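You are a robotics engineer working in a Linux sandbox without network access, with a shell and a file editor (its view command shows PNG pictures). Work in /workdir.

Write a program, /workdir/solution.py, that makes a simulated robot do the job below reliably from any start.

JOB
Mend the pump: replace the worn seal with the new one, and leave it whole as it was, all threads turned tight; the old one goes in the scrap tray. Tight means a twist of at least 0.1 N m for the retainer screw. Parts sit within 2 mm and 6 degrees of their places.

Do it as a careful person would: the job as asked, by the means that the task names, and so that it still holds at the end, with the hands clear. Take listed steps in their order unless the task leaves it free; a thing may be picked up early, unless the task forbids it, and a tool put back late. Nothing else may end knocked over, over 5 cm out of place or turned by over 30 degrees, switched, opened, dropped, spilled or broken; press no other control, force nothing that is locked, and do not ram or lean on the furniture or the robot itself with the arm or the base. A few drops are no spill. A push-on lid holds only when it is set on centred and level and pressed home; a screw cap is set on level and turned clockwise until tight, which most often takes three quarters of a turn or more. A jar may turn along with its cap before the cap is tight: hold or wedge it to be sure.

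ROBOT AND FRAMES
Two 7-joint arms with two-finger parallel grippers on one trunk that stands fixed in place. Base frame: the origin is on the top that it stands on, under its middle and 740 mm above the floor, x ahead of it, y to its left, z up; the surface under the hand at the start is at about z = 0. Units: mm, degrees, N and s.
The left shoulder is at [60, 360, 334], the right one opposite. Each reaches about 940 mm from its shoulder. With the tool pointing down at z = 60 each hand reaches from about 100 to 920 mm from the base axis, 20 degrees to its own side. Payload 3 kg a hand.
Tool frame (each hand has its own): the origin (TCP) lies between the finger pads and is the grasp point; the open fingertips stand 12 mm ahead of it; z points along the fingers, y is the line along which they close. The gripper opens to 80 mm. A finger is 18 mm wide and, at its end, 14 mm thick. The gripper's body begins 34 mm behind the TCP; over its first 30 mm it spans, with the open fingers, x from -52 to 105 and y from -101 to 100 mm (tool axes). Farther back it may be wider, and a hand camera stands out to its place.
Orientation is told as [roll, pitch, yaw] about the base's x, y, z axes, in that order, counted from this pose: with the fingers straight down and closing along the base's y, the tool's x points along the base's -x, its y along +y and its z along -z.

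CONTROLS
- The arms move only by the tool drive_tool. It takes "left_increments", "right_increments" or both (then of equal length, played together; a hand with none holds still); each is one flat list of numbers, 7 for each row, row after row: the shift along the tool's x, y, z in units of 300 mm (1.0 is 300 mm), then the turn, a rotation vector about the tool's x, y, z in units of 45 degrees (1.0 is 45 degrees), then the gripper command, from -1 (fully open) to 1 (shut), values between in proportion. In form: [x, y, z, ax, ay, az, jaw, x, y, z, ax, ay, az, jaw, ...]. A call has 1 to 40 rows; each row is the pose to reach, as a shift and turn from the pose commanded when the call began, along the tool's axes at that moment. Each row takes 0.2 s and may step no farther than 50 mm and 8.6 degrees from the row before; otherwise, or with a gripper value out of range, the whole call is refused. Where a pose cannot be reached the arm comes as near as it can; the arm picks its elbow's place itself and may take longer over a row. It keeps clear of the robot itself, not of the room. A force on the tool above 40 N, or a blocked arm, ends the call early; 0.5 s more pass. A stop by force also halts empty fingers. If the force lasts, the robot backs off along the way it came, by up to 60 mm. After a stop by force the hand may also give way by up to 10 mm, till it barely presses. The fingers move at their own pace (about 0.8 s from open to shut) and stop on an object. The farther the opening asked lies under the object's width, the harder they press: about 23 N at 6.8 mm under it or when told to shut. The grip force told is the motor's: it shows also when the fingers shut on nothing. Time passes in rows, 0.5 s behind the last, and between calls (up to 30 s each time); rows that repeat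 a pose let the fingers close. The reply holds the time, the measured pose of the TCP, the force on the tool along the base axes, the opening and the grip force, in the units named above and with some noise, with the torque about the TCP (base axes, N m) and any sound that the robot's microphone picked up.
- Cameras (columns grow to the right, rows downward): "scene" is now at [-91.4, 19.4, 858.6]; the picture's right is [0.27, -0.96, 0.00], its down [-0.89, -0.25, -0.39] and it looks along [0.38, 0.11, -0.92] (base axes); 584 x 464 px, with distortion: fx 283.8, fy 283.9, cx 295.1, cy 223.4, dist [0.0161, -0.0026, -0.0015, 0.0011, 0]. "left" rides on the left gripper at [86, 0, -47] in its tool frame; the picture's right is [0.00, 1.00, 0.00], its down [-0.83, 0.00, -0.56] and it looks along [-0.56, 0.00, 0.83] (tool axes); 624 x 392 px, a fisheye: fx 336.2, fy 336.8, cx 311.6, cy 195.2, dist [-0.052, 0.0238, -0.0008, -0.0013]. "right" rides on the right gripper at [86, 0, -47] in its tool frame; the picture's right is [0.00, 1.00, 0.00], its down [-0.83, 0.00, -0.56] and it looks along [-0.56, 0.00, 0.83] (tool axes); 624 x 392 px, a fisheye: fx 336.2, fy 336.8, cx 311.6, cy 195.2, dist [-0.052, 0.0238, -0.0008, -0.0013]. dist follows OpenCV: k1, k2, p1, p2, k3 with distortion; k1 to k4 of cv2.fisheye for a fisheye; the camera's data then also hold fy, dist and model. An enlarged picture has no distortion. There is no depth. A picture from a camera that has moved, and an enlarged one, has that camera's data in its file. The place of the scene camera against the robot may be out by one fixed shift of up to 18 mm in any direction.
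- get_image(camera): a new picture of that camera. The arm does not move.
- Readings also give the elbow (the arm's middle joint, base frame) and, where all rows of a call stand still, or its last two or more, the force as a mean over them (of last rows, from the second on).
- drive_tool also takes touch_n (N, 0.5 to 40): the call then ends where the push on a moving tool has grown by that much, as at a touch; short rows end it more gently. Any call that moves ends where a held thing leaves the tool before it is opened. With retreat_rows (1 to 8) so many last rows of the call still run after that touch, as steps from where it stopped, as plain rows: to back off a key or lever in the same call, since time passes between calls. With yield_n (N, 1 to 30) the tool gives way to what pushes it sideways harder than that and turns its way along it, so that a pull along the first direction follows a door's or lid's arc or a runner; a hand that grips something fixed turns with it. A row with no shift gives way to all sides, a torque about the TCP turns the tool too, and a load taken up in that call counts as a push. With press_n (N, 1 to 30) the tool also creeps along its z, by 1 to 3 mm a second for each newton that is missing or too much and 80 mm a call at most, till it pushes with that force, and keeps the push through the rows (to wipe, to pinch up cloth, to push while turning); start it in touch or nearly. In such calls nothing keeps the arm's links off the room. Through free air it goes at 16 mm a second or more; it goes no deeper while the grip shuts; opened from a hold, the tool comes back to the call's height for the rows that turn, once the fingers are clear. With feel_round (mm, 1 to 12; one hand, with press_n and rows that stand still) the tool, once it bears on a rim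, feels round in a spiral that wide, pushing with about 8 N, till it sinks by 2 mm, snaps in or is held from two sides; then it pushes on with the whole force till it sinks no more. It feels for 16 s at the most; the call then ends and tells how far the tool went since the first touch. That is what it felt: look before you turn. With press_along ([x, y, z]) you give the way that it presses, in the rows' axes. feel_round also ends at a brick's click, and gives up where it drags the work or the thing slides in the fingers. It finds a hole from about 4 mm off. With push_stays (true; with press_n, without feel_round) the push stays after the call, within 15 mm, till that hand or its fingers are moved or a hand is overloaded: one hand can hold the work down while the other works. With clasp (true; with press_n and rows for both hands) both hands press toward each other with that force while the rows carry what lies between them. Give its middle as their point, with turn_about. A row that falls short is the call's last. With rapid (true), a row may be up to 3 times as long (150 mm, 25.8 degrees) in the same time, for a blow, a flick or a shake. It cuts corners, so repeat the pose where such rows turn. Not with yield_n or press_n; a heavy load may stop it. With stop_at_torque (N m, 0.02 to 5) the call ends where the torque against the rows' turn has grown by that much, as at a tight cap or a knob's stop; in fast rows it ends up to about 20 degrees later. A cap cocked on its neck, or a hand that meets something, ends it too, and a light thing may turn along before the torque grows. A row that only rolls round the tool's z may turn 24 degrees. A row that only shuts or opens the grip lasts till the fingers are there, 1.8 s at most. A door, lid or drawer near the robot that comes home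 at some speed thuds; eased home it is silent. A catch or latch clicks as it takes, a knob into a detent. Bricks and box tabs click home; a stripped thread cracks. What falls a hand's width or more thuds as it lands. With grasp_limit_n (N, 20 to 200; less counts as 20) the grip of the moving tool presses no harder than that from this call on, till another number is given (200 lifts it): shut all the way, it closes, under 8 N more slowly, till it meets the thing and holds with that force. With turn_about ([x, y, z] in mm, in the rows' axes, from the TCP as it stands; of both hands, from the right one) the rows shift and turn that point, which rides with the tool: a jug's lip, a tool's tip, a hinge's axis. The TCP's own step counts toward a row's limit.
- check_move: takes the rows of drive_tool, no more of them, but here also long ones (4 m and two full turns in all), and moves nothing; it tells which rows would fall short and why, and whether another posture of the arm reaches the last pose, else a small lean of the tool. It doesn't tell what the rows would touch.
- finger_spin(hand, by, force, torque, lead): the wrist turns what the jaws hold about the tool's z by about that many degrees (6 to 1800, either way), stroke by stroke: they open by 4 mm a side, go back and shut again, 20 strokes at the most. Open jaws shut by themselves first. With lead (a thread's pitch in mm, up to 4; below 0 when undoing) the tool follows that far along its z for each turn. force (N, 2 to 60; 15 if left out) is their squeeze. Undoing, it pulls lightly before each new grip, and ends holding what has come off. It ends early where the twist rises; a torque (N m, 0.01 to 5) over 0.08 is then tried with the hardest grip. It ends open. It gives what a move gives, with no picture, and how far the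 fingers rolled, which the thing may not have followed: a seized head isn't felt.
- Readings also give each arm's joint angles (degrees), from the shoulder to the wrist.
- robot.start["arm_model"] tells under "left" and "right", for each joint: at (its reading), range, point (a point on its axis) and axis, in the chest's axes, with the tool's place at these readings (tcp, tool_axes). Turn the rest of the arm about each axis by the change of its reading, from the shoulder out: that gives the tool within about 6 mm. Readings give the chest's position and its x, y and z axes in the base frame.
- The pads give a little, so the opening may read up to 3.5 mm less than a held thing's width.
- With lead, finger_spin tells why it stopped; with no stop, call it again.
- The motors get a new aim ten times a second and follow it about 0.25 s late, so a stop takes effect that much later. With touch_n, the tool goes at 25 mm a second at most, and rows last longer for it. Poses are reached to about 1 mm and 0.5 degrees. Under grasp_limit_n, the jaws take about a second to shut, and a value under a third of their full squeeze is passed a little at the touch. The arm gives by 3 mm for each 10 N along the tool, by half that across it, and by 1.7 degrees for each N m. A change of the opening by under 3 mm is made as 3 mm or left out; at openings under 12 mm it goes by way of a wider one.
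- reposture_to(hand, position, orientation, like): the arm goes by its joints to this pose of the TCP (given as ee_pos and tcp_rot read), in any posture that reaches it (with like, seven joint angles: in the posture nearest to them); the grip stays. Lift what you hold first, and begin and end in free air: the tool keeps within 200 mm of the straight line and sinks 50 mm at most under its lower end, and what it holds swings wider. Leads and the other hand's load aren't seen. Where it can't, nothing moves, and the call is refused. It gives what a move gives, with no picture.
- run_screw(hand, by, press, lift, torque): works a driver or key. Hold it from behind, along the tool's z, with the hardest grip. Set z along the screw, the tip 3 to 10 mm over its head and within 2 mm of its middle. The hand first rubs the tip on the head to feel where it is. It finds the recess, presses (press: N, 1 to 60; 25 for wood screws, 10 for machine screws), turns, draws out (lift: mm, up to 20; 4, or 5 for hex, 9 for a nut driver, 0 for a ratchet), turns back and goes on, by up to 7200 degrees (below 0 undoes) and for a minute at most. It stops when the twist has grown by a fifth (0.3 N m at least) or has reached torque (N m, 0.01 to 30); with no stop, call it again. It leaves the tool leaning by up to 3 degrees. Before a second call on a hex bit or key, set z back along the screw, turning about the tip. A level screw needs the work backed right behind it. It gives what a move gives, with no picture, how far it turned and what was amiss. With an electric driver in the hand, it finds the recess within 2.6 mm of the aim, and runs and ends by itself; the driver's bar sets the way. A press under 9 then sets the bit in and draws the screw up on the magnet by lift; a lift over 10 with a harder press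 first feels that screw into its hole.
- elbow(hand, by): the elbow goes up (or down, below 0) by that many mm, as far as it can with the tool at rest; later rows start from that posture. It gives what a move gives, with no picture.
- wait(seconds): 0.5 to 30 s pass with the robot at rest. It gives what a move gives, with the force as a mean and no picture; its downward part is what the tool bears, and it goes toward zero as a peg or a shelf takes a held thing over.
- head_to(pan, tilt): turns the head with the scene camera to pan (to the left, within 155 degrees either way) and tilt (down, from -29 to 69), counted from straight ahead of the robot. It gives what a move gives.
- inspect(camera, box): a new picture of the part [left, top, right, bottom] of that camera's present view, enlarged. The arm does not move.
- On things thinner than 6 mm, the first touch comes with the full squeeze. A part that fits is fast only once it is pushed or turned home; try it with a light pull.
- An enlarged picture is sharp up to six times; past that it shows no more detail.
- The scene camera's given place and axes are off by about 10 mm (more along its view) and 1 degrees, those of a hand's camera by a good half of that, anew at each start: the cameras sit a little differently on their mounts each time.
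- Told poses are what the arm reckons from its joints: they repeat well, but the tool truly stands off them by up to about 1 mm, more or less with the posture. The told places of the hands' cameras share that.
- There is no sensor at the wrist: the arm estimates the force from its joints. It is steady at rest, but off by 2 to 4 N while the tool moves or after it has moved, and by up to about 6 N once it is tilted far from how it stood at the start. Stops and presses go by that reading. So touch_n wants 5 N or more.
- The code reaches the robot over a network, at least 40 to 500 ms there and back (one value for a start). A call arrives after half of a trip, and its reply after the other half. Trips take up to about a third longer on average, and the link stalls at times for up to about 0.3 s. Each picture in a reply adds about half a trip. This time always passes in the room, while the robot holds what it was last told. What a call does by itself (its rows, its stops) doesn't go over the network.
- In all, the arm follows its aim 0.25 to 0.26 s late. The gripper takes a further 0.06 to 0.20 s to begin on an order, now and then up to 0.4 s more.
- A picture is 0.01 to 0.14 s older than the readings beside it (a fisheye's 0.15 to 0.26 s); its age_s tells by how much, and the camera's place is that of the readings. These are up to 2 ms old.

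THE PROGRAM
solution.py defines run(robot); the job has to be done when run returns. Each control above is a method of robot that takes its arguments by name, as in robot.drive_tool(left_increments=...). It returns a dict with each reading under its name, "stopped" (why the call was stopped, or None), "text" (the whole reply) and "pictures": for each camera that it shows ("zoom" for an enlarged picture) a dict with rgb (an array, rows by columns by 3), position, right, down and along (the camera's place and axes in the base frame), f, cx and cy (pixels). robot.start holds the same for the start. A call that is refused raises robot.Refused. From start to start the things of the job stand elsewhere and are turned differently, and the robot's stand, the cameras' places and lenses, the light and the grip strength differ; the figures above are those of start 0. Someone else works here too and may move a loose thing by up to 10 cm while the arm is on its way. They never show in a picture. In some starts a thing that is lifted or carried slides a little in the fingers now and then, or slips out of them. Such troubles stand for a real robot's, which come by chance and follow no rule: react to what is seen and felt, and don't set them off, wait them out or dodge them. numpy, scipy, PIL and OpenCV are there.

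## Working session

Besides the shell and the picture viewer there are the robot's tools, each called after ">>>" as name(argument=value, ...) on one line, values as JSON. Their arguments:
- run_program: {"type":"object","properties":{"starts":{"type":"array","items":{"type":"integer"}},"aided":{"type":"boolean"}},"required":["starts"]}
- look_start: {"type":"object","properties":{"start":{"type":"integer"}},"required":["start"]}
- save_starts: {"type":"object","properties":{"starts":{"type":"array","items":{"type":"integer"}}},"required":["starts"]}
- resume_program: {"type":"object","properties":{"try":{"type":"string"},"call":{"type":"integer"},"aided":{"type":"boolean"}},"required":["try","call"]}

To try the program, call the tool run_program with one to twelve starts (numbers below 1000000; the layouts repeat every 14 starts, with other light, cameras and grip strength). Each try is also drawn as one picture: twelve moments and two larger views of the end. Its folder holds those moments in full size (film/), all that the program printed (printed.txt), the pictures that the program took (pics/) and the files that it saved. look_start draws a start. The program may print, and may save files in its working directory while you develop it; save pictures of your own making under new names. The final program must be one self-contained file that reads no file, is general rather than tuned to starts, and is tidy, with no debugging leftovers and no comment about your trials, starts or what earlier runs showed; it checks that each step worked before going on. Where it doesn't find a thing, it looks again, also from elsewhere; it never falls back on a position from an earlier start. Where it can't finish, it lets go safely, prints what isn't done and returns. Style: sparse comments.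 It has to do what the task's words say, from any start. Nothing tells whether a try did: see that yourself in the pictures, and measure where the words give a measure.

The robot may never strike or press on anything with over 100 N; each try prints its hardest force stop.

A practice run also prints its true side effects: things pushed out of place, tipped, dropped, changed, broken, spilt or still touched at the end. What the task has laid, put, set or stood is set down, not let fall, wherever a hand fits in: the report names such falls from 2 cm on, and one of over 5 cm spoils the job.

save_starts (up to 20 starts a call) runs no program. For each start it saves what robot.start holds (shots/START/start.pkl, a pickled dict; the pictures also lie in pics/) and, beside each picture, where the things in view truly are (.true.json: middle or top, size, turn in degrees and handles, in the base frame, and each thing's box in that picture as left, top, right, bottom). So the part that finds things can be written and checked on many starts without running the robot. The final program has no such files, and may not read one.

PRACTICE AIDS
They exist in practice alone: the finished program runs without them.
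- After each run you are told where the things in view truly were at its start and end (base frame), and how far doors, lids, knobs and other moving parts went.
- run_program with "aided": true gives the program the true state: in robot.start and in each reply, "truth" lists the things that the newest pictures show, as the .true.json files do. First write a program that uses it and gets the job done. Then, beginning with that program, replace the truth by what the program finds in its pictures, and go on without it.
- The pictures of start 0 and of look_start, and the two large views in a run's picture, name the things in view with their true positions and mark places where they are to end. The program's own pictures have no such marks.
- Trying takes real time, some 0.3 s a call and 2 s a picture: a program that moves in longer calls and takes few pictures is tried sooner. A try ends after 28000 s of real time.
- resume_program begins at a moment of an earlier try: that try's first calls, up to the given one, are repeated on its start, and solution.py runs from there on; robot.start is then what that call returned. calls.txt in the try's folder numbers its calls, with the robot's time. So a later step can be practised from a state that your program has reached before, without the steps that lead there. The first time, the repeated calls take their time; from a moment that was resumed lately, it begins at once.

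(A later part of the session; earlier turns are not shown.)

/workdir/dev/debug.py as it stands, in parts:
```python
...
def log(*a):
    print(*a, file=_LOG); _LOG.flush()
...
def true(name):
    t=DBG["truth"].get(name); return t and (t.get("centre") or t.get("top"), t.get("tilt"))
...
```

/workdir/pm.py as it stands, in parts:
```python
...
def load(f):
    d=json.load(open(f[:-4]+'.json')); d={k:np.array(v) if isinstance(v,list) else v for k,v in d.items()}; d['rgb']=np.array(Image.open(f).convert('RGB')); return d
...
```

```bash
cd /workdir && cat dev/job.py
```

```text
PARK = [15, -50, 0, 115, 0, 160, -45]
MIDWAY = [30, -20, 0, 120, 0, 80, -100]
WAITING = [25, -25, 0, 125, 0, 80, 0]
ELBOW_OUT = [28, 50, 72, 83, -49, 81, -78]
AWAY = vec(480, -420, 400), frame(35)
WORK_YAW = 120
# Heights over the bench.
CYLINDER_SEAT, SEAL_SEAT, RETAINER_SEAT, SCREW_TIGHT, SCREW_LOOSE = 110, 130, 131.7, 150, 156
STAND_TOP, TRAY_FLOOR, TRAY_RIM, BLOCK_TOP, DRIVER_TOP = 16, 4, 34, 70, 226


class Part:
    """A loose part: where its foot is, and how it is gripped."""

    def __init__(self, name, shape, width, hold, clear, opening=0, limit=200):
        self.name, self.shape, self.width, self.hold, self.clear = name, shape, width, hold, clear
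        self.opening, self.limit = opening, limit
        self.p, self.R, self.rest = None, np.eye(3), None
        self.height = max(z for _, z in shape.rims)

    def seen_by(self, arm, margin=12):
        return arm.zoom(self.p + self.R[:, 2] * self.height / 2, np.hypot(self.width, self.height) / 2 + margin)

    def looks_right(self, view, p):
        colours = view.colours(p + circle(16, 3))
        return self.shape is CYLINDER or (tinted(colours, *ORANGE).mean() > 0.5) == (self.name == "new seal")

    def attach(self, arm):
        self.offset, self.turn = (self.p - arm.p) @ arm.R, arm.R.T @ self.R

    def track(self, arm):
        self.p, self.R = arm.p + arm.R @ self.offset, arm.R @ self.turn

    def tool_pose(self, p, R):
        tool = R @ self.turn.T
        return p - tool @ self.offset, tool


class Driver:
    """The electric driver, worked by the right hand; the left one pushes its bar."""

    def __init__(self, job):
        self.job, self.link, self.left, self.right = job, job.link, job.left, job.right
        self.held, self.reach, self.hole = False, 192.0, None

    @staticmethod
    def upright(yaw):
        """The hand leans on the upright driver, so that its camera sees the bit past the bar."""
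        return frame(yaw, -6)

    def check(self):
        if not self.right.holds(42):
            raise Dropped("the driver left the hand")

    def go_to_block(self):
        self.job.park()
        self.right.swing((self.job.pump + [80, 100, 450], frame(150)))

    def stand_by_block(self, R):
        self.right.follow([(self.hole + [20, -160, 380], R), (self.hole + [15, -80, 240], R)])

    def leave_block(self, R):
        self.right.go(self.hole + [15, -80, 240], R)
        self.right.straighten()
        self.right.follow([(self.hole + [20, -160, 380], R), (self.job.pump + [80, 100, 450], frame(150))])

    def find(self):
        for y in (200, 320, 80):
            self.right.hop(vec(250, y, 350), frame(180), 350)
            cross = find_cross(self.right.look(), self.right.level(vec(230, y + 100), DRIVER_TOP), 250)
            cross = cross and find_cross(self.right.zoom(cross[0], 40), cross[0], 30)
            if cross:
                return cross
        raise Trouble("the driver is not to be found")

    def fetch(self):
        arm = self.right
        self.go_to_block()
        for _ in range(4):
            top, turn = self.find()
            self.hole, R = arm.level(top, BLOCK_TOP), self.upright(180 + turn)
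            arm.go(self.hole + [15, -80, 240], R)
            arm.reposture(ELBOW_OUT)
            arm.go(top + UP * 45, R)
            cross = find_cross(arm.zoom(top, 45), top, 30)
            if not cross:
                continue
            self.hole, self.R = arm.level(cross[0], BLOCK_TOP), self.upright(180 + cross[1])
            note("cross", cross[0].round(1), round(cross[1], 1))  #D
            arm.go(cross[0] + UP * 18, self.R, rest=0)
            arm.go(cross[0] - UP * 28, self.R, step=5, touch_n=15)
            arm.grip(0)
            if arm.holds(42) and arm.p[2] < cross[0][2] - 20:
                self.held, self.reach = True, 220 + arm.p[2] - cross[0][2]
                arm.rise(80, step=8)
                self.check()
                return self.leave_block(self.R)
            arm.grip(80)
        raise Trouble("the driver cannot be gripped")

    def measure(self):
        """Finds the bit's tip in the hand and the way that the bar is set, against the bare bench."""
        arm = self.right
        self.check()
        p, R, depth = arm.p, arm.R @ self.upright(0).T @ DOWN, self.reach - 98
        view = arm.zoom(p + R @ [0, 0, self.reach - 25], 50)
        rgb, grid = view.plan(p + R @ [20, 0, depth], 22, 0.1, R)
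        bars = [blob for blob in blobs(tinted(rgb, *GREEN), grid, 5) if blob.width > 3 and blob.length > 7]
        if not bars:
            raise Trouble("the driver's bar is not to be seen")
        bar = (max(bars, key=lambda blob: len(blob.points)).points - p) @ R
        end = bar[:, 0].max()
        self.inward = np.ptp(bar[:, 0]) < 12.5
        lean = vec(end - (20.1 if self.inward else 30.1), 0.65 * bar[bar[:, 0] > end - 4, 1].mean(), depth) / depth
        bit = Fit(view, BIT, p + R @ lean * self.reach, [4.5, 2.5], R @ np.diag([1, -1, -1]))
        self.tip = (bit.p - p if bit.score > 0.35 else R @ lean * self.reach) @ arm.R
        note("tip", (lean * self.reach).round(1), ((bit.p - p) @ R).round(1), round(bit.score, 2), np.ptp(bar[:, 0]).round(1), true_tip(arm, R))  #D

    def stand_by_pump(self):
        self.right.swing((self.job.pump + [130, -40, 400], self.upright(90)))
        self.measure()

    def set_way(self, inward):
        for attempt in range(4):
            self.stand_by_pump()
            if self.inward == inward:
                return
            self.push_bar(1 if inward else -1, 12 + 3 * attempt)
        raise Trouble("the driver's bar does not shift")

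    def push_bar(self, sign, force):
        left, right = self.left, self.right
        station, R, reaching = vec(390, -10, 532), self.upright(-15), frame(-105, -88)
        bar, ahead, push = station + R @ self.tip * (1 - 102.5 / self.reach), heading(-105), sign * heading(-15)
        right.swing((station - [0, 100, 0], R))
        self.job.stand_back()
        left.opening = 80
        left.swing((bar - ahead * 110, reaching))
        right.go(station, R)
        around = bar - UP * 3 - ahead * 4
        left.go(around - ahead * 30 - push * 3, reaching, rest=0)
        if not left.go(around - push * 3, reaching, step=5, touch_n=12, rest=0):
            left.go(around + push * 6, reaching, step=5, rest=0)
            left.go(around + push * 26, reaching, step=1.5, touch_n=force, rest=0)
            note("switch", ((left.p - around) @ push).round(1), self.link.heard("click"))  #D
            left.go(around + push * 5, reaching, step=5, rest=0)
        left.go(bar - ahead * 110, reaching)
        right.go(station - [0, 100, 0], R)
        self.job.stand_back()

    def find_head(self, height):
        """The screw's head, and how far it stands over the retainer's foot."""
        arm, pump = self.right, self.job.pump
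        arm.go(at_height(pump, self.reach + 190), self.upright(90))
        view = arm.zoom(arm.level(pump, 145), 32)
        retainer = Fit(view, RETAINER, arm.level(pump, RETAINER_SEAT), [8, 8])
        head = Fit(view, HEAD, arm.level(retainer.p, height), [5, 5])
        if min(retainer.score, head.score) < 0.3:
            raise Trouble("the screw is not to be seen")
        ray = head.p - view.eye
        over = (retainer.p - head.p)[:2] @ ray[:2] / (ray[:2] @ ray[:2]) * ray[2]
        note("head", (head.p - pump).round(1), round(height + over, 1))  #D
        return head.p, height + over

    def run_on(self, head, inward):
        """Presses the bit on the screw till it goes no farther: the head's last height, and whether the clutch slipped."""
        arm, R = self.right, self.upright(90)
        p, clicked = head - R @ self.tip, False
        arm.go(p + UP * 16, R, step=10, rest=0)
        if not arm.go(p + UP * 4, R, step=3, touch_n=7, rest=0):
            arm.go(p - UP * 14, R, step=1, touch_n=6, rest=0)
        zs = [round(arm.p[2] - p[2], 1)]  #D
        for k in range(7):
            z = arm.p[2]
            arm.press(14, 2)
            clicked |= self.link.heard("click")
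            zs.append((round(arm.p[2] - p[2], 1), arm.read("ft_torque")[2], int(clicked)))  #D
            if k > 0 and abs(arm.p[2] - z) < 0.4:
                break
        height = arm.p[2] - arm.table - self.reach + 2.7
        note("screw", *zs, round(height, 1), (arm.p - p)[:2].round(1))  #D
        arm.go(arm.p + UP * 2, turned(3 if inward else 0) @ arm.R, step=1, rest=0)
        arm.rise(10, step=2, rest=0)
        arm.rise(20, step=8, rest=0)
        return height, clicked

    def drive(self, inward):
        before, after = (SCREW_LOOSE, SCREW_TIGHT) if inward else (SCREW_TIGHT, SCREW_LOOSE)
        for nudge in (0, 0, 2, -2, 4, -4):
            self.set_way(inward)
            head, _ = self.find_head(before)
            felt, clicked = self.run_on(head + [0, nudge, 0], inward)
            _, seen = self.find_head(after)
            if clicked == inward and abs(felt - after) < 2.5 and abs(seen - after) < 4:
                return self.right.swing((self.job.pump + [130, -40, 400], frame(90)))
        raise Trouble("the screw does not go " + ("tight" if inward else "loose"))

    def find_hole(self):
        for shift in (0, -60, 50):
            self.right.go(self.hole + [15, shift - 80, 240], self.R)
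            for p in sweep(self.right.look(), HOLE, self.hole, 130):
                view = self.right.zoom(p, 20)
                hole = Fit(view, HOLE, p, [4, 4])
                if hole.score > 0.4 and tinted(view.colours(hole.p + circle(14, 0)), *ORANGE).mean() > 0.8:
                    return hole.p
        raise Trouble("the hole in the tool block is not to be found")

    def put_back(self):
        arm, R = self.right, self.R
        self.set_way(inward=False)
        self.go_to_block()
        self.stand_by_block(R)
        arm.reposture(ELBOW_OUT)
        for _ in range(3):
            self.hole = self.find_hole()
            arm.go(self.hole + UP * 35 - R @ self.tip, R)
            hole = Fit(arm.zoom(self.hole, 20), HOLE, self.hole, [8, 8])
            if hole.score < 0.35:
                continue
            p = hole.p - R @ self.tip
            arm.go(p + UP * 10, R, step=8, rest=0)
            for _ in range(3):
                arm.go(p - UP * 70, R, step=3, touch_n=9, rest=0)
                note("driver down", (arm.p - p).round(1), arm.read("contact_force"))  #D
                if p[2] - arm.p[2] > 58:
                    break
                if p[2] - arm.p[2] < 8:
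                    arm.press(6, 1, feel_round=4)
            if p[2] - arm.p[2] > 50:
                arm.grip(80)
                self.held = False
                arm.rise(80, step=15, rest=0)
                self.leave_block(R)
                return arm.swing(AWAY)
            arm.go(p + UP * 35, R, step=8)
        raise Trouble("the driver does not go into its block")


class Job:
    def __init__(self, robot):
        self.link = Link(robot)
        self.left, self.right = Arm(self.link, "left"), Arm(self.link, "right")
        self.driver, self.holding = Driver(self), None
        self.cylinder = Part("cylinder", CYLINDER, width=57, hold=31, clear=42)
        self.retainer = Part("retainer", RETAINER, width=25.4, hold=20.8, clear=13, limit=25)
        self.worn = Part("worn seal", SEAL, width=42.2, hold=13, clear=6, opening=40.5)
        self.new = Part("new seal", SEAL, width=42.2, hold=13, clear=6, opening=40.5)

    def stand_back(self):
        arm = self.left
        if arm.p[2] < 280:
            arm.rise(300 - arm.p[2], rest=0)
        if np.abs(arm.q - PARK).max() < 30:
            arm.follow(arm.joint_way(WAITING))
        elif np.abs(arm.q - WAITING).max() > 15:
            arm.swing(arm.pose_at(WAITING))

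    def park(self):
        self.stand_back()
        self.left.follow(self.left.joint_way(PARK))
        self.left.reposture(PARK)

    def come_to_pump(self):
        if distance(self.right.p, AWAY[0]) > 20:
            self.right.swing(AWAY)
        self.stand_back()
        self.left.swing((self.pump + [20, 0, 280], frame(WORK_YAW)))

    def travel(self, p, R):
        """Moves the left hand about the pump; it turns only in the open, in front of the pump."""
        arm, hub = self.left, self.pump + [130, -40, 230]
        if distance(arm.p[:2], p[:2]) < 25 and distance(arm.R, R).max() < 0.2:
            return arm.go(p, R)
        if distance(arm.R, R).max() > 0.45:
            arm.follow([(at_height(arm.p, max(arm.p[2], 200)), arm.R), (hub, arm.R), (hub, frame(170)), (hub, R)], rest=0)
        arm.hop(p, R, 200)

    def find_pump(self):
        scene = View(self.link.now["pictures"]["scene"])
        for pan in (-10, -30, 30, None):
            for p in sweep(scene, CYLINDER, vec(330, 0, CYLINDER_SEAT), 400, 3):
                reed = find_reed(self.link.zoom("scene", scene, p + UP * 48.4, 40), p + UP * 48.4)
                if reed:
                    return scene, reed.centre
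            if pan is None:
                raise Trouble("the pump is not to be found")
            self.link("head_to", pan=pan, tilt=67)
            scene = self.link.look("scene")

    def survey(self):
        self.scene, mark = self.find_pump()
        self.right.swing((mark + [150, -100, 190], frame(30)))
        top, _ = self.right.calibrate(mark, [(30, 0, 0, 150), (90, 0, 50, 70), (120, 20, 0, 60),
                                             (180, 0, 0, 70), (180, -15, -40, 140)])
        self.right.go(top + [110, -80, 200], frame(150))
        self.right.swing(AWAY)
        self.left.swing(self.left.pose_at(MIDWAY))
        top, turn = self.left.calibrate(at_height(top, mark[2]), [(-90, 0, 0, 150), (180, -15, -40, 140), (180, 0, 0, 70),
                                                                  (120, 20, 0, 60), (100, 0, 50, 70)])
        self.pump, self.pump_turn, self.scene_error = at_height(top, 0), turn, at_height(mark - top, 0)
        self.cylinder.p, self.cylinder.R = self.left.level(top, CYLINDER_SEAT), turned(turn)
        self.cylinder.rest = self.free_spot(self.pump + [240, -130, 0])
        self.retainer.rest = self.free_spot(self.pump + [150, -20, 0], self.cylinder.rest)

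    def free_spot(self, wish, *taken):
        rgb, grid = self.scene.plan(wish + self.scene_error, 200, 4)
        hue = np.median(cv2.cvtColor(rgb, cv2.COLOR_RGB2HSV)[..., 0])
        room = 4 * cv2.distanceTransform(tinted(rgb, hue, 25, 0.15).astype(np.uint8), cv2.DIST_L2, 5)
        spots = grid - self.scene_error
        for p in taken:
            room = np.minimum(room, distance(spots, p) - 75)
        merit = np.minimum(room, 50) - 0.1 * distance(spots, wish)
        note("spot", (spots.reshape(-1, 3)[merit.argmax()] - wish).round(), merit.max().round())  #D
        return self.left.level(spots.reshape(-1, 3)[merit.argmax()], 0)

    def locate(self, part, spread=8):
        """Measures a standing part close to where it should be."""
        view = part.seen_by(self.left)
        if part.shape is CYLINDER:
            reed = find_reed(view, part.p + UP * 48.4)
            if not reed:
                return False
            part.p, part.R = reed.centre - UP * 48.4, turned(wrap(bearing(reed.along) - 155, 180) + 65)
        fit = Fit(view, part.shape, part.p, [spread, spread], part.R)
        if fit.score < 0.38 or not part.looks_right(view, fit.p):
            return False
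        part.p = fit.p
        return True

    def search(self, part):
        note("!!! search", part.name)  #D
        arm, last = self.left, part.p
        levels = {arm.table, last[2]} if last[2] < 30 else {arm.table}
        for stance in (None, [130, -40, 230], [260, -100, 230], [150, -160, 230], [170, 80, 300]):
            if stance:
                self.travel(self.pump + stance, frame(185))
            view = arm.look()
            for z in sorted(levels, reverse=True):
                for part.p in sweep(view, part.shape, at_height(arm.p, z), 260, 3):
                    if self.locate(part):
                        return
        raise Trouble(f"the {part.name} is not to be found")

    def grasp_frame(self, part):
        arm = self.left
        if part.shape is CYLINDER:
            return part.R @ frame(WORK_YAW)
        if part.p[2] > 100 or distance(part.p[:2], self.right.shoulder[:2]) > 310:
            return frame(WORK_YAW)
        for lean in (0, 13, 20):
            R = frame(185, -lean)
            if arm.can_reach(*[(part.p + UP * z, R) for z in (200, 110, 55, part.hold)]):
                break
        return R

    def grasp(self, part):
        arm = self.left
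        for _ in range(5):
            R, arm.opening = self.grasp_frame(part), min(part.width + 19, 80)
            reach = UP * (part.hold - 9) - R[:, 2] * 9
            self.travel(part.p + reach + UP * 45, R)
            if not self.locate(part):
                self.search(part)
                continue
            arm.go(part.p + reach + UP * 35, R, step=8, rest=0)
            if not arm.go(part.p + reach, R, step=4, touch_n=12):
                arm.grip(part.opening, part.limit)
                if arm.holds(part.width):
                    if part.shape is not CYLINDER:
                        part.R = turned(bearing(R[:, 1]) - 90 - WORK_YAW)
                    self.holding = part
                    return part.attach(arm)
                arm.grip(part.width + 19)
            note("!!! grasp failed", part.name)  #D
            arm.rise(45, step=10)
        raise Trouble(f"the {part.name} cannot be gripped")

    def lift(self, part):
        self.left.rise(10, step=1.5, rest=0)
        self.left.rise(part.clear + 5, step=6, rest=0)
        self.check(part)

    def check(self, part):
        if not self.left.holds(part.width):
            raise Dropped(f"the {part.name} left the hand")

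    def release(self, part, gap=19):
        part.track(self.left)
        self.left.grip(part.width + gap)
        self.holding = None
        self.left.rise(48, step=10)

    def carry(self, part, deliver, take=None):
        """Takes a part and hands it to `deliver`; what slips out on the way is picked up again."""
        for _ in range(4):
            try:
                if take and part.p[2] > 100:
                    take()
                else:
                    self.grasp(part)
                    self.lift(part)
                return deliver(part)
            except Dropped:
                note("!!! dropped", part.name, self.left.p)  #D
                self.holding, part.p = None, self.left.level(self.left.p, 0)
                self.left.opening = 80
                self.left.rise(max(220 - self.left.p[2], 10))
                self.search(part)
        raise Trouble(f"the {part.name} keeps slipping out")

    def measure_held(self, part):
        arm = self.left
        self.check(part)
        part.track(arm)
        view, spin = part.seen_by(arm), 10 * (part.shape is CYLINDER)
        fit = Fit(view, part.shape, part.p, [3, 3, 0, 0, 0, spin], part.R)
        slid = Fit(view, part.shape, part.p, [7, 7, 6, 10, 10, spin], part.R, part.hold)
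        if slid.score > max(fit.score + 0.15, 0.4):
            note("!!! slid", part.name, (slid.p - part.p).round(1), round(slid.tilt))  #D
            fit = slid
        if fit.score > 0.35:
            part.p, part.R = fit.p, fit.R
            part.attach(arm)

    def lower(self, part, p, R):
        """Sets the held part down by touch; tells how far short of its place it stops."""
        self.left.go(p + UP * 12, R, step=15, rest=0)
        self.check(part)
        for _ in range(2):
            self.left.go(p - UP * 4, R, step=1.5, touch_n=5, rest=0)
            if self.left.p[2] - p[2] < 2:
                break
        return self.left.p[2] - p[2]

    def set_aside(self, part):
        p, R = part.tool_pose(part.rest, turned(self.pump_turn))
        self.travel(p + UP * 50, R)
        short = self.lower(part, p, R)
        note("aside", part.name, round(short, 1))  #D
        self.release(part)
        part.p, part.R = self.left.level(part.p, 0), turned(self.pump_turn)
        if not self.locate(part):
            self.search(part)

    def install(self, part, seat):
        arm = self.left
        for _ in range(3):
            place = arm.level(self.pump, seat), turned(self.pump_turn)
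            p, R = part.tool_pose(*place)
            self.travel(p + UP * (part.clear + 20), R)
            self.measure_held(part)
            p, R = part.tool_pose(*place)
            for height in (8, 2):
                arm.go(p + UP * (part.clear + height), R, step=4, rest=0)
            arm.go(p - UP * 3, R, step=1.2, touch_n=6, rest=0)
            zs = [round(arm.p[2] - p[2], 1)]  #D
            if part.shape is not SEAL:
                arm.press(14, 2)
                zs.append(round(arm.p[2] - p[2], 1))  #D
            if arm.p[2] - p[2] > 1.8:
                arm.press(10, 2, feel_round=3)
                zs.append(round(arm.p[2] - p[2], 1))  #D
            note("install", part.name, *zs, (arm.p - p)[:2].round(1))  #D
            if arm.p[2] - p[2] < 2.5:
                self.release(part)
                part.p, part.R = place
                return self.confirm(part)
            self.lift(part)
        raise Trouble(f"the {part.name} does not go home")

    def confirm(self, part):
        """Sees that a part sits on the pump, and so where the pump now stands."""
        if not self.locate(part, 4):
            raise Trouble(f"the {part.name} does not sit on the pump")
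        note("confirm", part.name, (part.p - self.pump).round(1))  #D
        self.pump = at_height(part.p, 0)

    def sight_pump(self, shape, height):
        arm = self.left
        for above in (60, 80):
            self.travel(arm.level(self.pump, height + above), frame(WORK_YAW))
            fit = Fit(arm.zoom(arm.level(self.pump, height + 5), 34), shape, arm.level(self.pump, height), [8, 8])
            if fit.score > 0.38:
                note("sight", (fit.p - self.pump).round(1))  #D
                self.pump = at_height(fit.p, 0)
                return
        raise Trouble("the piston is not to be seen")

    def remove_cylinder(self):
        self.carry(self.cylinder, self.set_aside)

    def undo_screw(self):
        self.driver.fetch()
        self.driver.drive(inward=False)

    def free_retainer(self):
        """Draws the retainer out of the worn seal; if the seal clings to it, both go back for another try."""
        arm, part = self.left, self.retainer
        for attempt in range(14):
            self.grasp(part)
            p, R, seat = arm.p, arm.R, arm.level(part.p, SEAL_SEAT)
            sway = R[:, 1] * (attempt % 2)
            arm.play([(p + UP * 0.6 * k + sway * (-1) ** (k // 2), R) for k in range(1, 12)]
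                     + [(p + UP * z, R) for z in (8, 11, 14, 17, 17)])
            view = arm.zoom(seat + UP * 10, 34)
            stays, clings = (Fit(view, LIP, seat + UP * z, [2, 2, 1], R @ np.diag([1, -1, -1])).score for z in (0, 17))
            note("stays", round(stays, 2), round(clings, 2), true("worn seal"))  #D
            if stays > max(clings, 0.4):
                self.pump = at_height(seat, 0)
                arm.rise(22, step=6, rest=0)
                return self.check(part)
            arm.go(p + UP * 7, R, step=4, rest=0)
            arm.go(p - UP * 3, R, step=1.2, touch_n=5, rest=0)
            arm.grip(part.width + 19)
            self.holding = None
        raise Trouble("the worn seal clings to the retainer")

    def remove_retainer(self):
        self.come_to_pump()
        self.retainer.p = self.left.level(self.pump, RETAINER_SEAT)
        self.carry(self.retainer, self.set_aside, self.free_retainer)

    def beside_shoulder(self, towards, radius):
        return at_height(self.left.shoulder + heading(towards) * radius, 320)

    def find_tray(self, part):
        arm = self.left
        for towards in (50, 65, 35, 50):
            arm.go(self.beside_shoulder(towards, 320), leaning(towards, 10, 0))
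            tray = find_tray(arm.look(), arm.level(arm.p, TRAY_RIM), 300)
            if tray:
                out = at_height(tray.centre - arm.shoulder, 0) + [7, 0, 0]
                R = leaning(bearing(out), max(0, (320 - distance(out, 0)) / 4), tray.turn)
                arm.go(tray.centre + UP * 90, R)
                fit = Fit(arm.look(), TRAY, tray.centre, [20, 20, 0, 0, 0, 8], turned(tray.turn))
                if fit.score > 0.35:
                    return arm.level(fit.p, TRAY_FLOOR), R
        raise Trouble("the scrap tray is not to be found")

    def scrap(self, part):
        arm = self.left
        way = [(self.beside_shoulder(-20, 380), frame(-60)), (self.beside_shoulder(50, 320), leaning(50, 10, 0))]
        arm.rise(310 - arm.p[2], rest=0)
        arm.swing(*way)
        floor, R = self.find_tray(part)
        short = self.lower(part, floor + [7, 0, part.hold], R)
        note("scrap", round(short, 1))  #D
        self.release(part, 6)
        arm.rise(40)
        landed = [p for p in sweep(arm.look(), SEAL, floor, 80, 1) if distance(p, floor) < 40]
        arm.go(*way[1])
        arm.swing(way[0], (self.pump + [20, 0, 320], frame(WORK_YAW)))
        if not landed:
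            raise Trouble("the worn seal is not in the tray")

    def remove_seal(self):
        self.worn.p = self.left.level(self.pump, SEAL_SEAT)
        self.carry(self.worn, self.scrap)

    def fit_seal(self):
        self.sight_pump(PISTON, SEAL_SEAT)
        self.travel(self.pump + [130, -40, 230], frame(185))
        self.new.p = self.left.level(self.left.p, STAND_TOP)
        self.search(self.new)
        self.carry(self.new, lambda part: self.install(part, SEAL_SEAT))

    def fit_retainer(self):
        self.carry(self.retainer, lambda part: self.install(part, RETAINER_SEAT))

    def tighten_screw(self):
        self.stand_back()
        self.driver.drive(inward=True)

    def fit_cylinder(self):
        self.come_to_pump()
        self.sight_pump(RETAINER, RETAINER_SEAT)
        self.carry(self.cylinder, lambda part: self.install(part, CYLINDER_SEAT))
        self.left.rise(110)

    def steps(self):
        return [("find the pump", self.survey), ("take off the cylinder", self.remove_cylinder),
                ("undo the screw", self.undo_screw), ("take off the retainer", self.remove_retainer),
                ("scrap the worn seal", self.remove_seal), ("fit the new seal", self.fit_seal),
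                ("refit the retainer", self.fit_retainer), ("tighten the screw", self.tighten_screw),
                ("put the driver back", self.driver.put_back), ("refit the cylinder", self.fit_cylinder)]


def run(robot):
    job = Job(robot)
    todo = job.steps()
    try:
        while todo:
            todo[0][1]()
            todo.pop(0)
    except (Trouble, robot.Refused) as trouble:
        log(traceback.format_exc())  #D
        print(f"Stopped: {trouble}. Not done: {', '.join(name for name, _ in todo)}.")
    else:
        print("The pump is mended.")
```

```bash
cd /workdir && ls runs | tail -30; ls runs/020_*14* ; cat off.py lg.py pm.py nt.sh ed.py; cat shots/0/pics/000_scene.true.json | python3 -c "
import json,sys
for t in json.load(sys.stdin): print(t)" | head -40
```

```text
016_start14
016_start16
016_start17
016_start18
016_start20
016_start23
016_start25
016_start26
017_start1002
017_start101
017_start20003
017_start300004
017_start39
017_start40
017_start505
017_start77
019_start101
019_start26
020_start1
020_start11
020_start12
020_start14
020_start2
020_start3
020_start39
020_start40
020_start5
020_start7
020_start77
020_start8
calls.txt
film
film.png
fits.pkl
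log.txt
pics
printed.txt
solution.py
import pickle
exec(open('/workdir/dev/base.py').read()); exec(open('/workdir/dev/motion.py').read())
class Rb: start=pickle.load(open('/workdir/shots/0/start.pkl','rb'))
link=Link(Rb); L,Rt=Arm(link,'left'),Arm(link,'right')
np.set_printoptions(suppress=True,precision=1,linewidth=150)
exec(open('/workdir/dev/vision.py').read())
from mont import mont
def shots(r): return pickle.load(open(f'/workdir/runs/{r}/shots.pkl','rb'))
def u8(x): return (np.clip(x,0,1)*255).astype(np.uint8)
def TT(s,name):
    t=s['truth'][name]; return vec(*(t.get('centre') or t['top']))
R12=[f'012_start{k}' for k in (0,1,2,7,11,12)]
FIX=pickle.load(open('/workdir/dev/fix.pkl','rb'))
def VW(r,s): return View(s['pic'],FIX[r,s['side']][:6])
exec(open('/workdir/dev/shapes.py').read())
def overlay(v,shape,f,col=(0,255,0),im=None):
    im=u8(np.sqrt(v.rgb)).copy() if im is None else im; sh=shape.visible(f.R.T@(v.eye-f.p))
    for u in v.project(f.p+shape.points[sh]@f.R.T): cv2.circle(im,tuple(int(round(a)) for a in np.clip(u,-9999,9999)),1,col,-1)
    return im
from scipy.ndimage import maximum_filter
def accum(items,rs,zs,arcs=((-176,176),(-95,95),(85,275)),top=10):
    for arc in arcs:
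        A=0
        for v,p,R in items:
            fld=cv2.GaussianBlur(edge_field(v.blurred(1.2)),(0,0),1.2)*3
            a=np.radians(bearing(R.T@(v.eye-p))+np.linspace(*arc,48))
            d=np.c_[np.cos(a),np.sin(a),0*a]@R.T; t=np.c_[-np.sin(a),np.cos(a),0*a]@R.T
            P=p+rs[None,:,None,None]*d+zs[:,None,None,None]*R[:,2]
            uv=v.project(P); w=v.project(P+t*.1)-uv; db=2*np.arctan2(w[...,0],-w[...,1])
            m=sample(fld,uv); A=A+(m[...,0]*np.cos(db)+m[...,1]*np.sin(db)).mean(-1)/len(items)
        pk=sorted(np.argwhere(A==maximum_filter(A,5)),key=lambda p:-A[tuple(p)])[:top]
        print(arc,len(items),' '.join(f'({rs[j]:.2f},{zs[i]:.1f}){A[i,j]:.2f}' for i,j in pk))
from pm import picmap,load
import re,glob
def fixes(r): return {m.group(1):np.array(eval(m.group(2))) for m in re.finditer(r'cal (\w+) (\[.*?\])',open(f'/workdir/runs/{r}/log.txt').read())}
def PV(r,n,side='left'): return View(load(picmap(r)[n]),fixes(r)[side][:6])
import sys,re,os
d=sys.argv[1]; rng=[tuple(map(int,r.split('-'))) for r in sys.argv[2].split(',')]
keep=sys.argv[3].split(',') if len(sys.argv)>3 else ['zzz']
n=0
for l in open(f'/workdir/runs/{d}/log.txt'):
    l=l.rstrip()
    m=re.match(r'(\d+) ',l)
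    if m: n=int(m.group(1))
    if not any(a<=n<=b for a,b in rng) or l.startswith('....'): continue
    if re.match(r'\d+ (inspect|get_image)',l): l=l[:len(m.group(1))+4]
    if l.startswith('      T:'):
        it=[x for x in l[9:].split('; ') if any(k in x for k in keep)]
        if not it: continue
        l='  T: '+'; '.join(it)
    l=re.sub(r'stopped in row (\d+) \(.*? hand\): (the force on the tool )?',r'STOP\1 ',l)
    l=l.replace('changed by as much as was asked','touch'); l=re.sub(r'; the commanded pose.*?( \[|$)',r'\1',l)
    l=re.sub(r'(left|right) hand out of reach, approached as far as the arm can','OOR',l)
    if 'Q' not in os.environ: l=re.sub(r' q \[.*?\]','',l); l=re.sub(r' Tz \S+','',l)
    l=l.replace('.0,',',').replace('.0]',']').replace(', ',',').replace('drive ','').replace("'",'').replace(' tilt 0','')
    print(re.sub(' +',' ',l).replace('[ ','[')[:260])
import sys,glob,re,json,numpy as np
from PIL import Image
from mont import mont
def picmap(r):
    ns=[int(m.group(1)) for l in open(f'/workdir/runs/{r}/log.txt') for m in [re.match(r'(\d+) (inspect|get_image) (left|right|scene)',l)] if m]
    fs=sorted(glob.glob(f'/workdir/runs/{r}/pics/*.png'),key=lambda f:int(f.split('/')[-1].split('_')[0]))
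    return dict(zip(ns,fs[len(fs)-len(ns):]))
def load(f):
    d=json.load(open(f[:-4]+'.json')); d={k:np.array(v) if isinstance(v,list) else v for k,v in d.items()}; d['rgb']=np.array(Image.open(f).convert('RGB')); return d
if __name__=='__main__':
    fs=[]
    for a in sys.argv[3:]:
        r,ns=a.split(':'); m=picmap(r); fs+=[m[int(n)][9:] for n in ns.split(',')]
    mont(fs,'pics/m.png',int(sys.argv[1]),float(sys.argv[2]))
#!/bin/bash
# nt.sh runprefix pattern
for d in /workdir/runs/$1*; do echo -n "${d##*_start}: "; grep -E "^   (>>|fit)" $d/log.txt | grep -E -- "$2" | sed 's/^   >>//; s/^   fit/f/; s/ tilt 0//; s/  */ /g; s/\[ /[/g; s/ \]/]/g' | tr '\n' '|'; echo; done
def ed(f,*pairs):
    s=open(f).read()
    for a,b in zip(pairs[::2],pairs[1::2]):
        if s.count(a)!=1: print('!!',s.count(a),'matches:',a[:80]); continue
        s=s.replace(a,b)
    open(f,'w').write(s)
def cut(f,a,b,new):
    s=open(f).read(); i=s.index(a); j=s.index(b,i+1) if b else len(s); open(f,'w').write(s[:i]+new+s[j:])
time_s
things
```

View /workdir/start0/pics/000_scene.png

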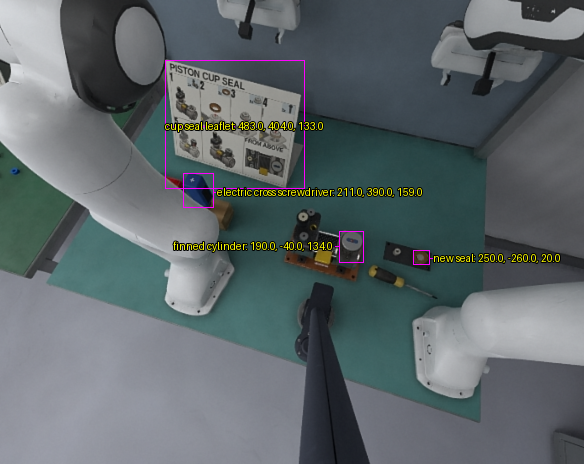

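```bash
cd /workdir && python3 -c "
import json
for t in json.load(open('shots/0/pics/000_scene.true.json'))['things']: print(t)"; grep -n -B12 -A6 '!!! dropped' runs/020_start14/log.txt | cut -c1-260; cat runs/020_start14/printed.txt
```

```text
{'name': 'new seal', 'centre': [250.0, -260.0, 20.0], 'size': [43.0, 43.0, 8.0], 'yaw': -90.0, 'tilt': 0, 'foot_top_z': [16.0, 24.0], 'box': [413, 250, 429, 264]}
{'name': 'finned cylinder', 'centre': [190.0, -40.0, 134.0], 'size': [57.0, 86.0, 48.0], 'yaw': -90.0, 'tilt': 0, 'foot_top_z': [110.0, 158.0], 'box': [339, 231, 363, 262]}
{'name': 'cup seal leaflet', 'centre': [483.0, 404.0, 133.0], 'size': [420.0, 193.0, 265.0], 'yaw': -93.0, 'tilt': 0, 'foot_top_z': [0.0, 265.0], 'box': [165, 60, 304, 188]}
{'name': 'electric cross screwdriver', 'centre': [211.0, 390.0, 159.0], 'size': [42.0, 42.0, 134.0], 'yaw': -90.0, 'tilt': 0, 'foot_top_z': [92.0, 226.0], 'box': [183, 173, 213, 207]}
181-111 inspect left
182-   fit111 SEAL 2 [191.9 -39.  130.8] [ 0.6 -0.4  0. ] tilt 0 yaw 0.0 score 0.67
183-112 drive l 208.7 [192.3, -38.4, 178.5] [0.1, -0.1, 120.2] F [0.4, 1.9, 1.7] Tz -0.09 g 61.0 0.2 q [65, -6, 7, 152, 2, 34, -169]   
184-113 drive l 211.4 [191.9, -39.1, 143.0] [0.1, -0.1, 120.2] F [-0.3, -0.4, -0.4] Tz 0.0 g 61.0 0.0 q [64, 0, 8, 152, 0, 28, -168] {'touch_n': 12}  
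185-114 drive l 212.6 [191.2, -39.6, 143.0] [-0.3, 0.0, 120.2] F [-2.0, -1.8, 0.7] Tz -0.04 g 42.1 4.8 q [64, 0, 8, 152, -1, 28, -168] {'grasp_limit_n': 200}  
186-      T: worn seal ([191.0, -40.0, 134.0], -92.0, 0)
187-115 drive l 214.7 [191.5, -39.5, 153.8] [-0.4, 0.0, 120.2] F [-0.6, -1.1, -1.7] Tz -0.03 g 42.1 4.5 q [64, -2, 8, 152, 0, 30, -168]   
188-      T: worn seal ([192.0, -40.0, 145.0], -92.0, 0)
189-116 drive l 215.8 [191.8, -40.2, 164.5] [-0.4, 0.1, 120.2] F [-1.7, -0.1, -0.7] Tz -0.01 g 42.1 4.6 q [64, -4, 8, 152, 0, 32, -168]   
190-      T: worn seal ([192.0, -40.0, 155.0], -92.0, 0)
191-117 drive l 217.3 [192.4, -39.1, 285.7] [-0.3, 0.1, 120.2] F [0.2, -0.1, 0.0] Tz 0.0 g 40.0 0.0 q [69, -19, 3, 146, 1, 53, -169]  stopped in row 4 (left hand): the held thing left the tool; the commanded pose is now the measured one 
192-      T: worn seal ([187.0, -40.0, 137.0], -95.0, 9)
193:   >>117 !!! dropped worn seal [192.4 -39.1 285.7]
194-118 drive l 218.4 [192.3, -39.2, 295.6] [-0.4, 0.0, 120.2] F [-0.1, -1.1, -1.1] Tz -0.07 g 79.9 0.1 q [69, -20, 3, 145, 1, 54, -169]   
195-   >>118 !!! search worn seal
196-119 get_image left
197-120 inspect left
198-   fit120 SEAL 2 [170.8   4.4   0.8] [3.  5.1 0. ] tilt 0 yaw 0.0 score 0.29
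199-121 inspect left
Stopped: the worn seal cannot be gripped. Not done: scrap the worn seal, fit the new seal, refit the retainer, tighten the screw, put the driver back, refit the cylinder.
```

View /workdir/runs/020_start77/film.png

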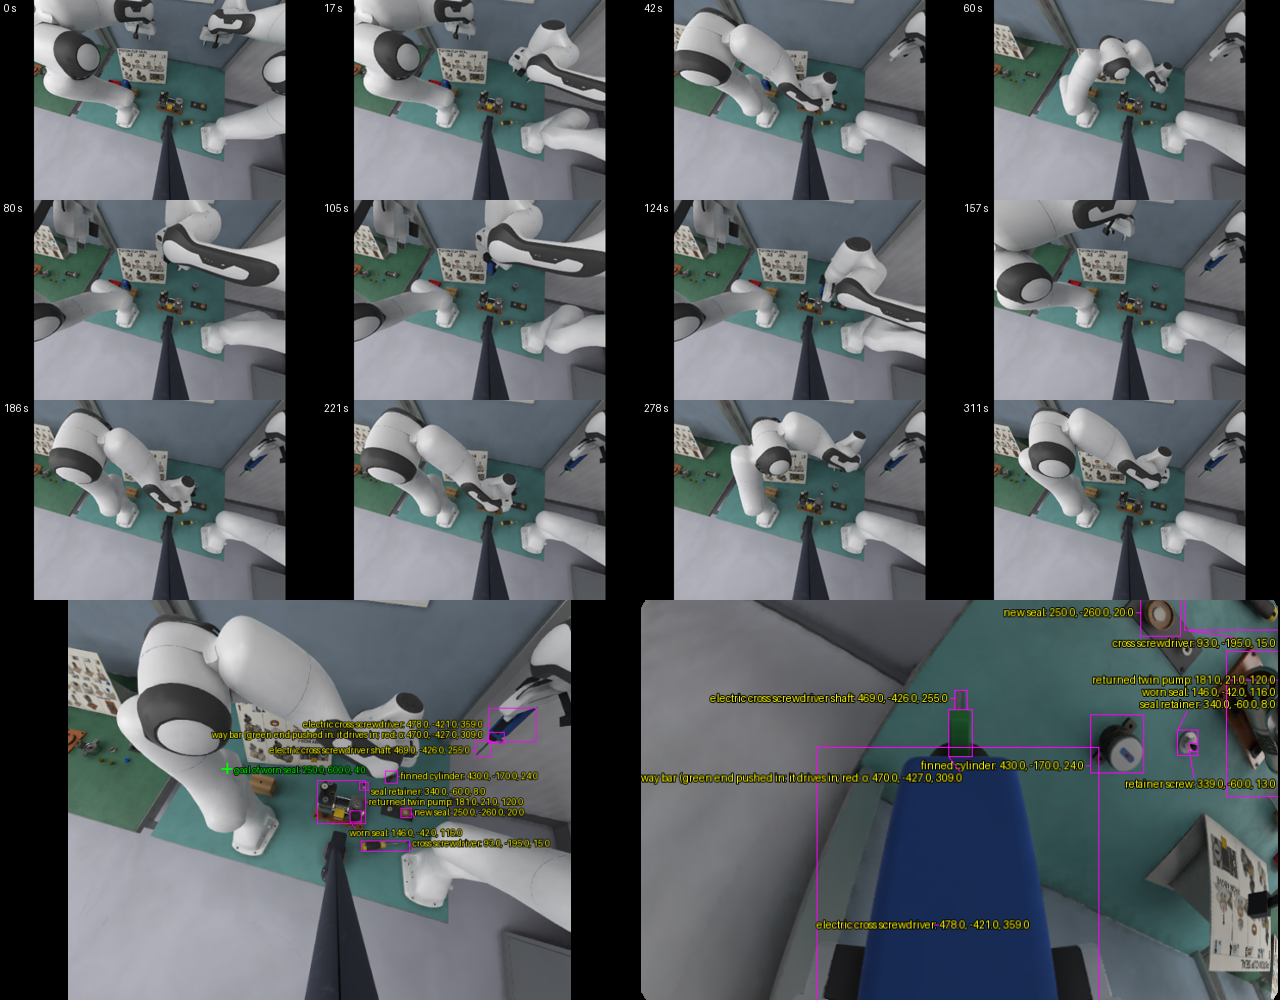

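```bash
cd /workdir && ls runs | wc -l; for f in $(grep -l "left the tool" runs/*/log.txt); do echo "== $f"; grep -B2 -A1 "left the tool" $f | cut -c1-230 | sed 's/ q \[[^]]*\]//; s/; the commanded.*//' | head -12; done; grep -H "!!! slid" runs/*/log.txt | cut -c1-150
```

```text
52
== runs/017_start39/log.txt
      T: finned cylinde ([430.0, -223.0, 54.0], -87.0, 0)
246 inspect left
247 drive l 416.4 [308.8, -156.3, 200.8] [0.1, -0.2, 120.0] F [0.9, -1.6, -0.4] Tz -0.06 g 0.0 16.3  stopped in row 8 (left hand): the held thing left the tool
      T: finned cylinde ([369.0, -242.0, 24.0], 90.0, 180)
!!!! carry stopped 247 stopped in row 8 (left hand): the held thing left the tool
248 get_image left
== runs/017_start40/log.txt
      T: seal retainer ([140.0, -90.0, 178.0], -90.0, 1); retainer screw ([140.0, -91.0, 177.0], -125.0, 1)
66 inspect left
67 drive l 115.0 [290.4, -108.5, 163.2] [-0.1, 0.1, 120.4] F [-1.6, 1.1, 0.3] Tz -0.04 g 0.0 0.6  stopped in row 6 (left hand): the held thing left the tool
      T: seal retainer ([307.0, -94.0, 8.0], -104.0, 0); retainer screw ([307.0, -95.0, 13.0], 176.0, 0)
!!!! carry stopped 67 stopped in row 6 (left hand): the held thing left the tool
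68 get_image left
== runs/019_start101/log.txt
174 drive l 289.9 [338.5, -60.4, 30.5] [0.0, -0.2, 120.2] F [1.3, -0.2, 0.5] Tz -0.11 g 25.1 22.9   
      T: seal retainer ([339.0, -61.0, 17.0], -91.0, 0); retainer screw ([340.0, -60.0, 16.0], -154.0, 0); electric cross ([480.0, -420.0, 361.0], 126.0, 1)
175 drive l 291.2 [338.8, -60.4, 48.7] [0.0, -0.2, 120.3] F [1.5, -0.2, -0.6] Tz -0.07 g 11.5 0.1  stopped in row 3 (left hand): the held thing left the tool
      T: seal retainer ([339.0, -61.0, 8.0], -92.0, 0); retainer screw ([339.0, -60.0, 13.0], -153.0, 2)
== runs/020_start14/log.txt
116 drive l 215.8 [191.8, -40.2, 164.5] [-0.4, 0.1, 120.2] F [-1.7, -0.1, -0.7] Tz -0.01 g 42.1 4.6   
      T: worn seal ([192.0, -40.0, 155.0], -92.0, 0)
117 drive l 217.3 [192.4, -39.1, 285.7] [-0.3, 0.1, 120.2] F [0.2, -0.1, 0.0] Tz 0.0 g 40.0 0.0  stopped in row 4 (left hand): the held thing left the tool
      T: worn seal ([187.0, -40.0, 137.0], -95.0, 9)
== runs/020_start2/log.txt
254 drive l 487.2 [429.9, -219.1, 88.3] [0.3, -0.1, 119.6] F [-1.2, -0.2, -0.3] Tz 0.07 g 56.9 20.0   
      T: finned cylinde ([430.0, -218.0, 81.0], -91.0, 0)
255 drive l 488.7 [429.9, -219.2, 180.0] [0.4, -0.2, 119.6] F [-1.0, -0.2, -0.1] Tz 0.0 g 0.0 13.9  stopped in row 3 (left hand): the held thing left the tool
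      T: finned cylinde ([421.0, -221.0, 24.0], -78.0, 0)
== runs/020_start77/log.txt
147 drive l 242.1 [189.7, -40.2, 164.9] [-0.2, -0.3, 120.1] F [-0.1, -0.2, -0.5] Tz -0.14 g 42.1 6.6   
      T: worn seal ([189.0, -40.0, 155.0], -91.0, 0)
148 drive l 243.7 [190.1, -38.8, 307.1] [0.3, -0.1, 120.0] F [0.7, 0.1, -0.8] Tz -0.15 g 40.0 0.1  stopped in row 5 (left hand): the held thing left the tool
      T: worn seal ([146.0, -42.0, 116.0], -92.0, 43)
runs/020_start12/log.txt:   >>143 !!! slid new seal [ 0.4 -1.1  0.6] 0
runs/020_start12/log.txt:   >>158 !!! slid retainer [-0.5 -0.4  0.9] 1
runs/020_start2/log.txt:   >>276 !!! slid cylinder [-3.4  6.9  1.8] 9
runs/020_start39/log.txt:   >>156 !!! slid retainer [-0.7  0.4 -0.9] 0
runs/020_start40/log.txt:   >>143 !!! slid new seal [-0.3  0.2 -0.8] 0
runs/020_start8/log.txt:   >>157 !!! slid retainer [-0.2 -0.2  1.1] 0
```

```bash
cd /workdir && python3 - <<'E'
import re,glob,numpy as np
for f in sorted(glob.glob('runs/*/log.txt')):
    last={}; hands={}; out=[]; n=0
    for l in open(f):
        m=re.match(r'(\d+) \w+ ([lr]) \S+ (\[.*?\])',l)
        if m: hands[m.group(2)]=np.array(eval(m.group(3))); n=int(m.group(1))
        if l.startswith('      T:'):
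            for it in l[9:].strip().split('; '):
                m=re.match(r'(.*?) \((\[.*?\])',it)
                if not m: continue
                k,p=m.group(1),np.array(eval(m.group(2)))
                near=min([np.linalg.norm(p-h) for h in hands.values()] or [999])<(80 if 'electric' not in k else 120)
                if k in last and np.linalg.norm(p-last[k][0])>12 and not near and not last[k][1]: out.append(f'{n} {k} {last[k][0]}->{p}')
                last[k]=(p,near)
    if out: print(f,out[:4])
E
grep -h "!!!" runs/019*/log.txt runs/020*/log.txt | awk '{print $2,$3,$4,$5}' | sort | uniq -c; ls runs | head -22 | tr '\n' ' '
```

```text
      1 !!! dropped cylinder [
      1 !!! dropped retainer [338.8
      2 !!! dropped worn seal
      4 !!! search cylinder 
     12 !!! search new seal
      1 !!! search retainer 
     12 !!! search worn seal
      1 !!! slid cylinder [-3.4
      2 !!! slid new seal
      1 !!! slid retainer [-0.2
      1 !!! slid retainer [-0.5
      1 !!! slid retainer [-0.7
002_start1 003_start11 004_start3 005_start5 006_start5 007_start5 008_start12 008_start2 008_start3 008_start8 009_start2 010_start5 011_start5 012_start0 012_start1 012_start11 012_start12 012_start2 012_start7 013_start0 014_start0 015_start12 
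```

```bash
cd /workdir && grep -E "^[0-9]+ get_image" runs/020_start77/log.txt | tr '\n' ' '; python3 - <<'E'
import json,glob
seen={}
for f in glob.glob('shots/0/pics/*.true.json')+glob.glob('runs/020_start77/pics/*.true.json'):
    for t in json.load(open(f))['things']: seen.setdefault(t['name'],t)
for t in seen.values(): print(t)
E
ls runs/020_start77/pics | head -5; cat mont.py
```

```text
48 get_image right 150 get_image left 156 get_image left 162 get_image left 168 get_image left 173 get_image left 179 get_image left 185 get_image left 190 get_image left 196 get_image left 202 get_image left 208 get_image left 214 get_image left 220 get_image left 226 get_image left {'name': 'new seal', 'centre': [250.0, -260.0, 20.0], 'size': [43.0, 43.0, 8.0], 'yaw': -90.0, 'tilt': 0, 'foot_top_z': [16.0, 24.0], 'box': [413, 250, 429, 264]}
{'name': 'finned cylinder', 'centre': [190.0, -40.0, 134.0], 'size': [57.0, 86.0, 48.0], 'yaw': -90.0, 'tilt': 0, 'foot_top_z': [110.0, 158.0], 'box': [339, 231, 363, 262]}
{'name': 'cup seal leaflet', 'centre': [483.0, 404.0, 133.0], 'size': [420.0, 193.0, 265.0], 'yaw': -93.0, 'tilt': 0, 'foot_top_z': [0.0, 265.0], 'box': [165, 60, 304, 188]}
{'name': 'electric cross screwdriver', 'centre': [211.0, 390.0, 159.0], 'size': [42.0, 42.0, 134.0], 'yaw': -90.0, 'tilt': 0, 'foot_top_z': [92.0, 226.0], 'box': [183, 173, 213, 207]}
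000_left.json
000_left.png
000_right.json
000_right.png
000_scene.json
import sys
from PIL import Image, ImageDraw
def mont(files,out,cols=3,scale=1.0):
    ims=[Image.open(f).convert('RGB') if isinstance(f,str) else Image.fromarray(f) for f in files]
    if scale!=1: ims=[i.resize((int(i.width*scale),int(i.height*scale)),Image.LANCZOS) for i in ims]
    w=max(i.width for i in ims);h=max(i.height for i in ims)
    cols=min(cols,len(ims))
    rows=(len(ims)+cols-1)//cols
    W=Image.new('RGB',(w*cols,h*rows))
    d=ImageDraw.Draw(W)
    for k,i in enumerate(ims):
        W.paste(i,(k%cols*w,k//cols*h))
        if isinstance(files[k],str): d.text((k%cols*w+3,k//cols*h+3),files[k].replace('runs/','').replace('/pics',''),fill=(255,255,0))
    W.save(out)
if __name__=='__main__':
    mont(sys.argv[4:],sys.argv[1],int(sys.argv[2]),float(sys.argv[3]))
```

```bash
cd /workdir && python3 pm.py 2 1 020_start77:150,156,162,173
```

```text
(no output)
```

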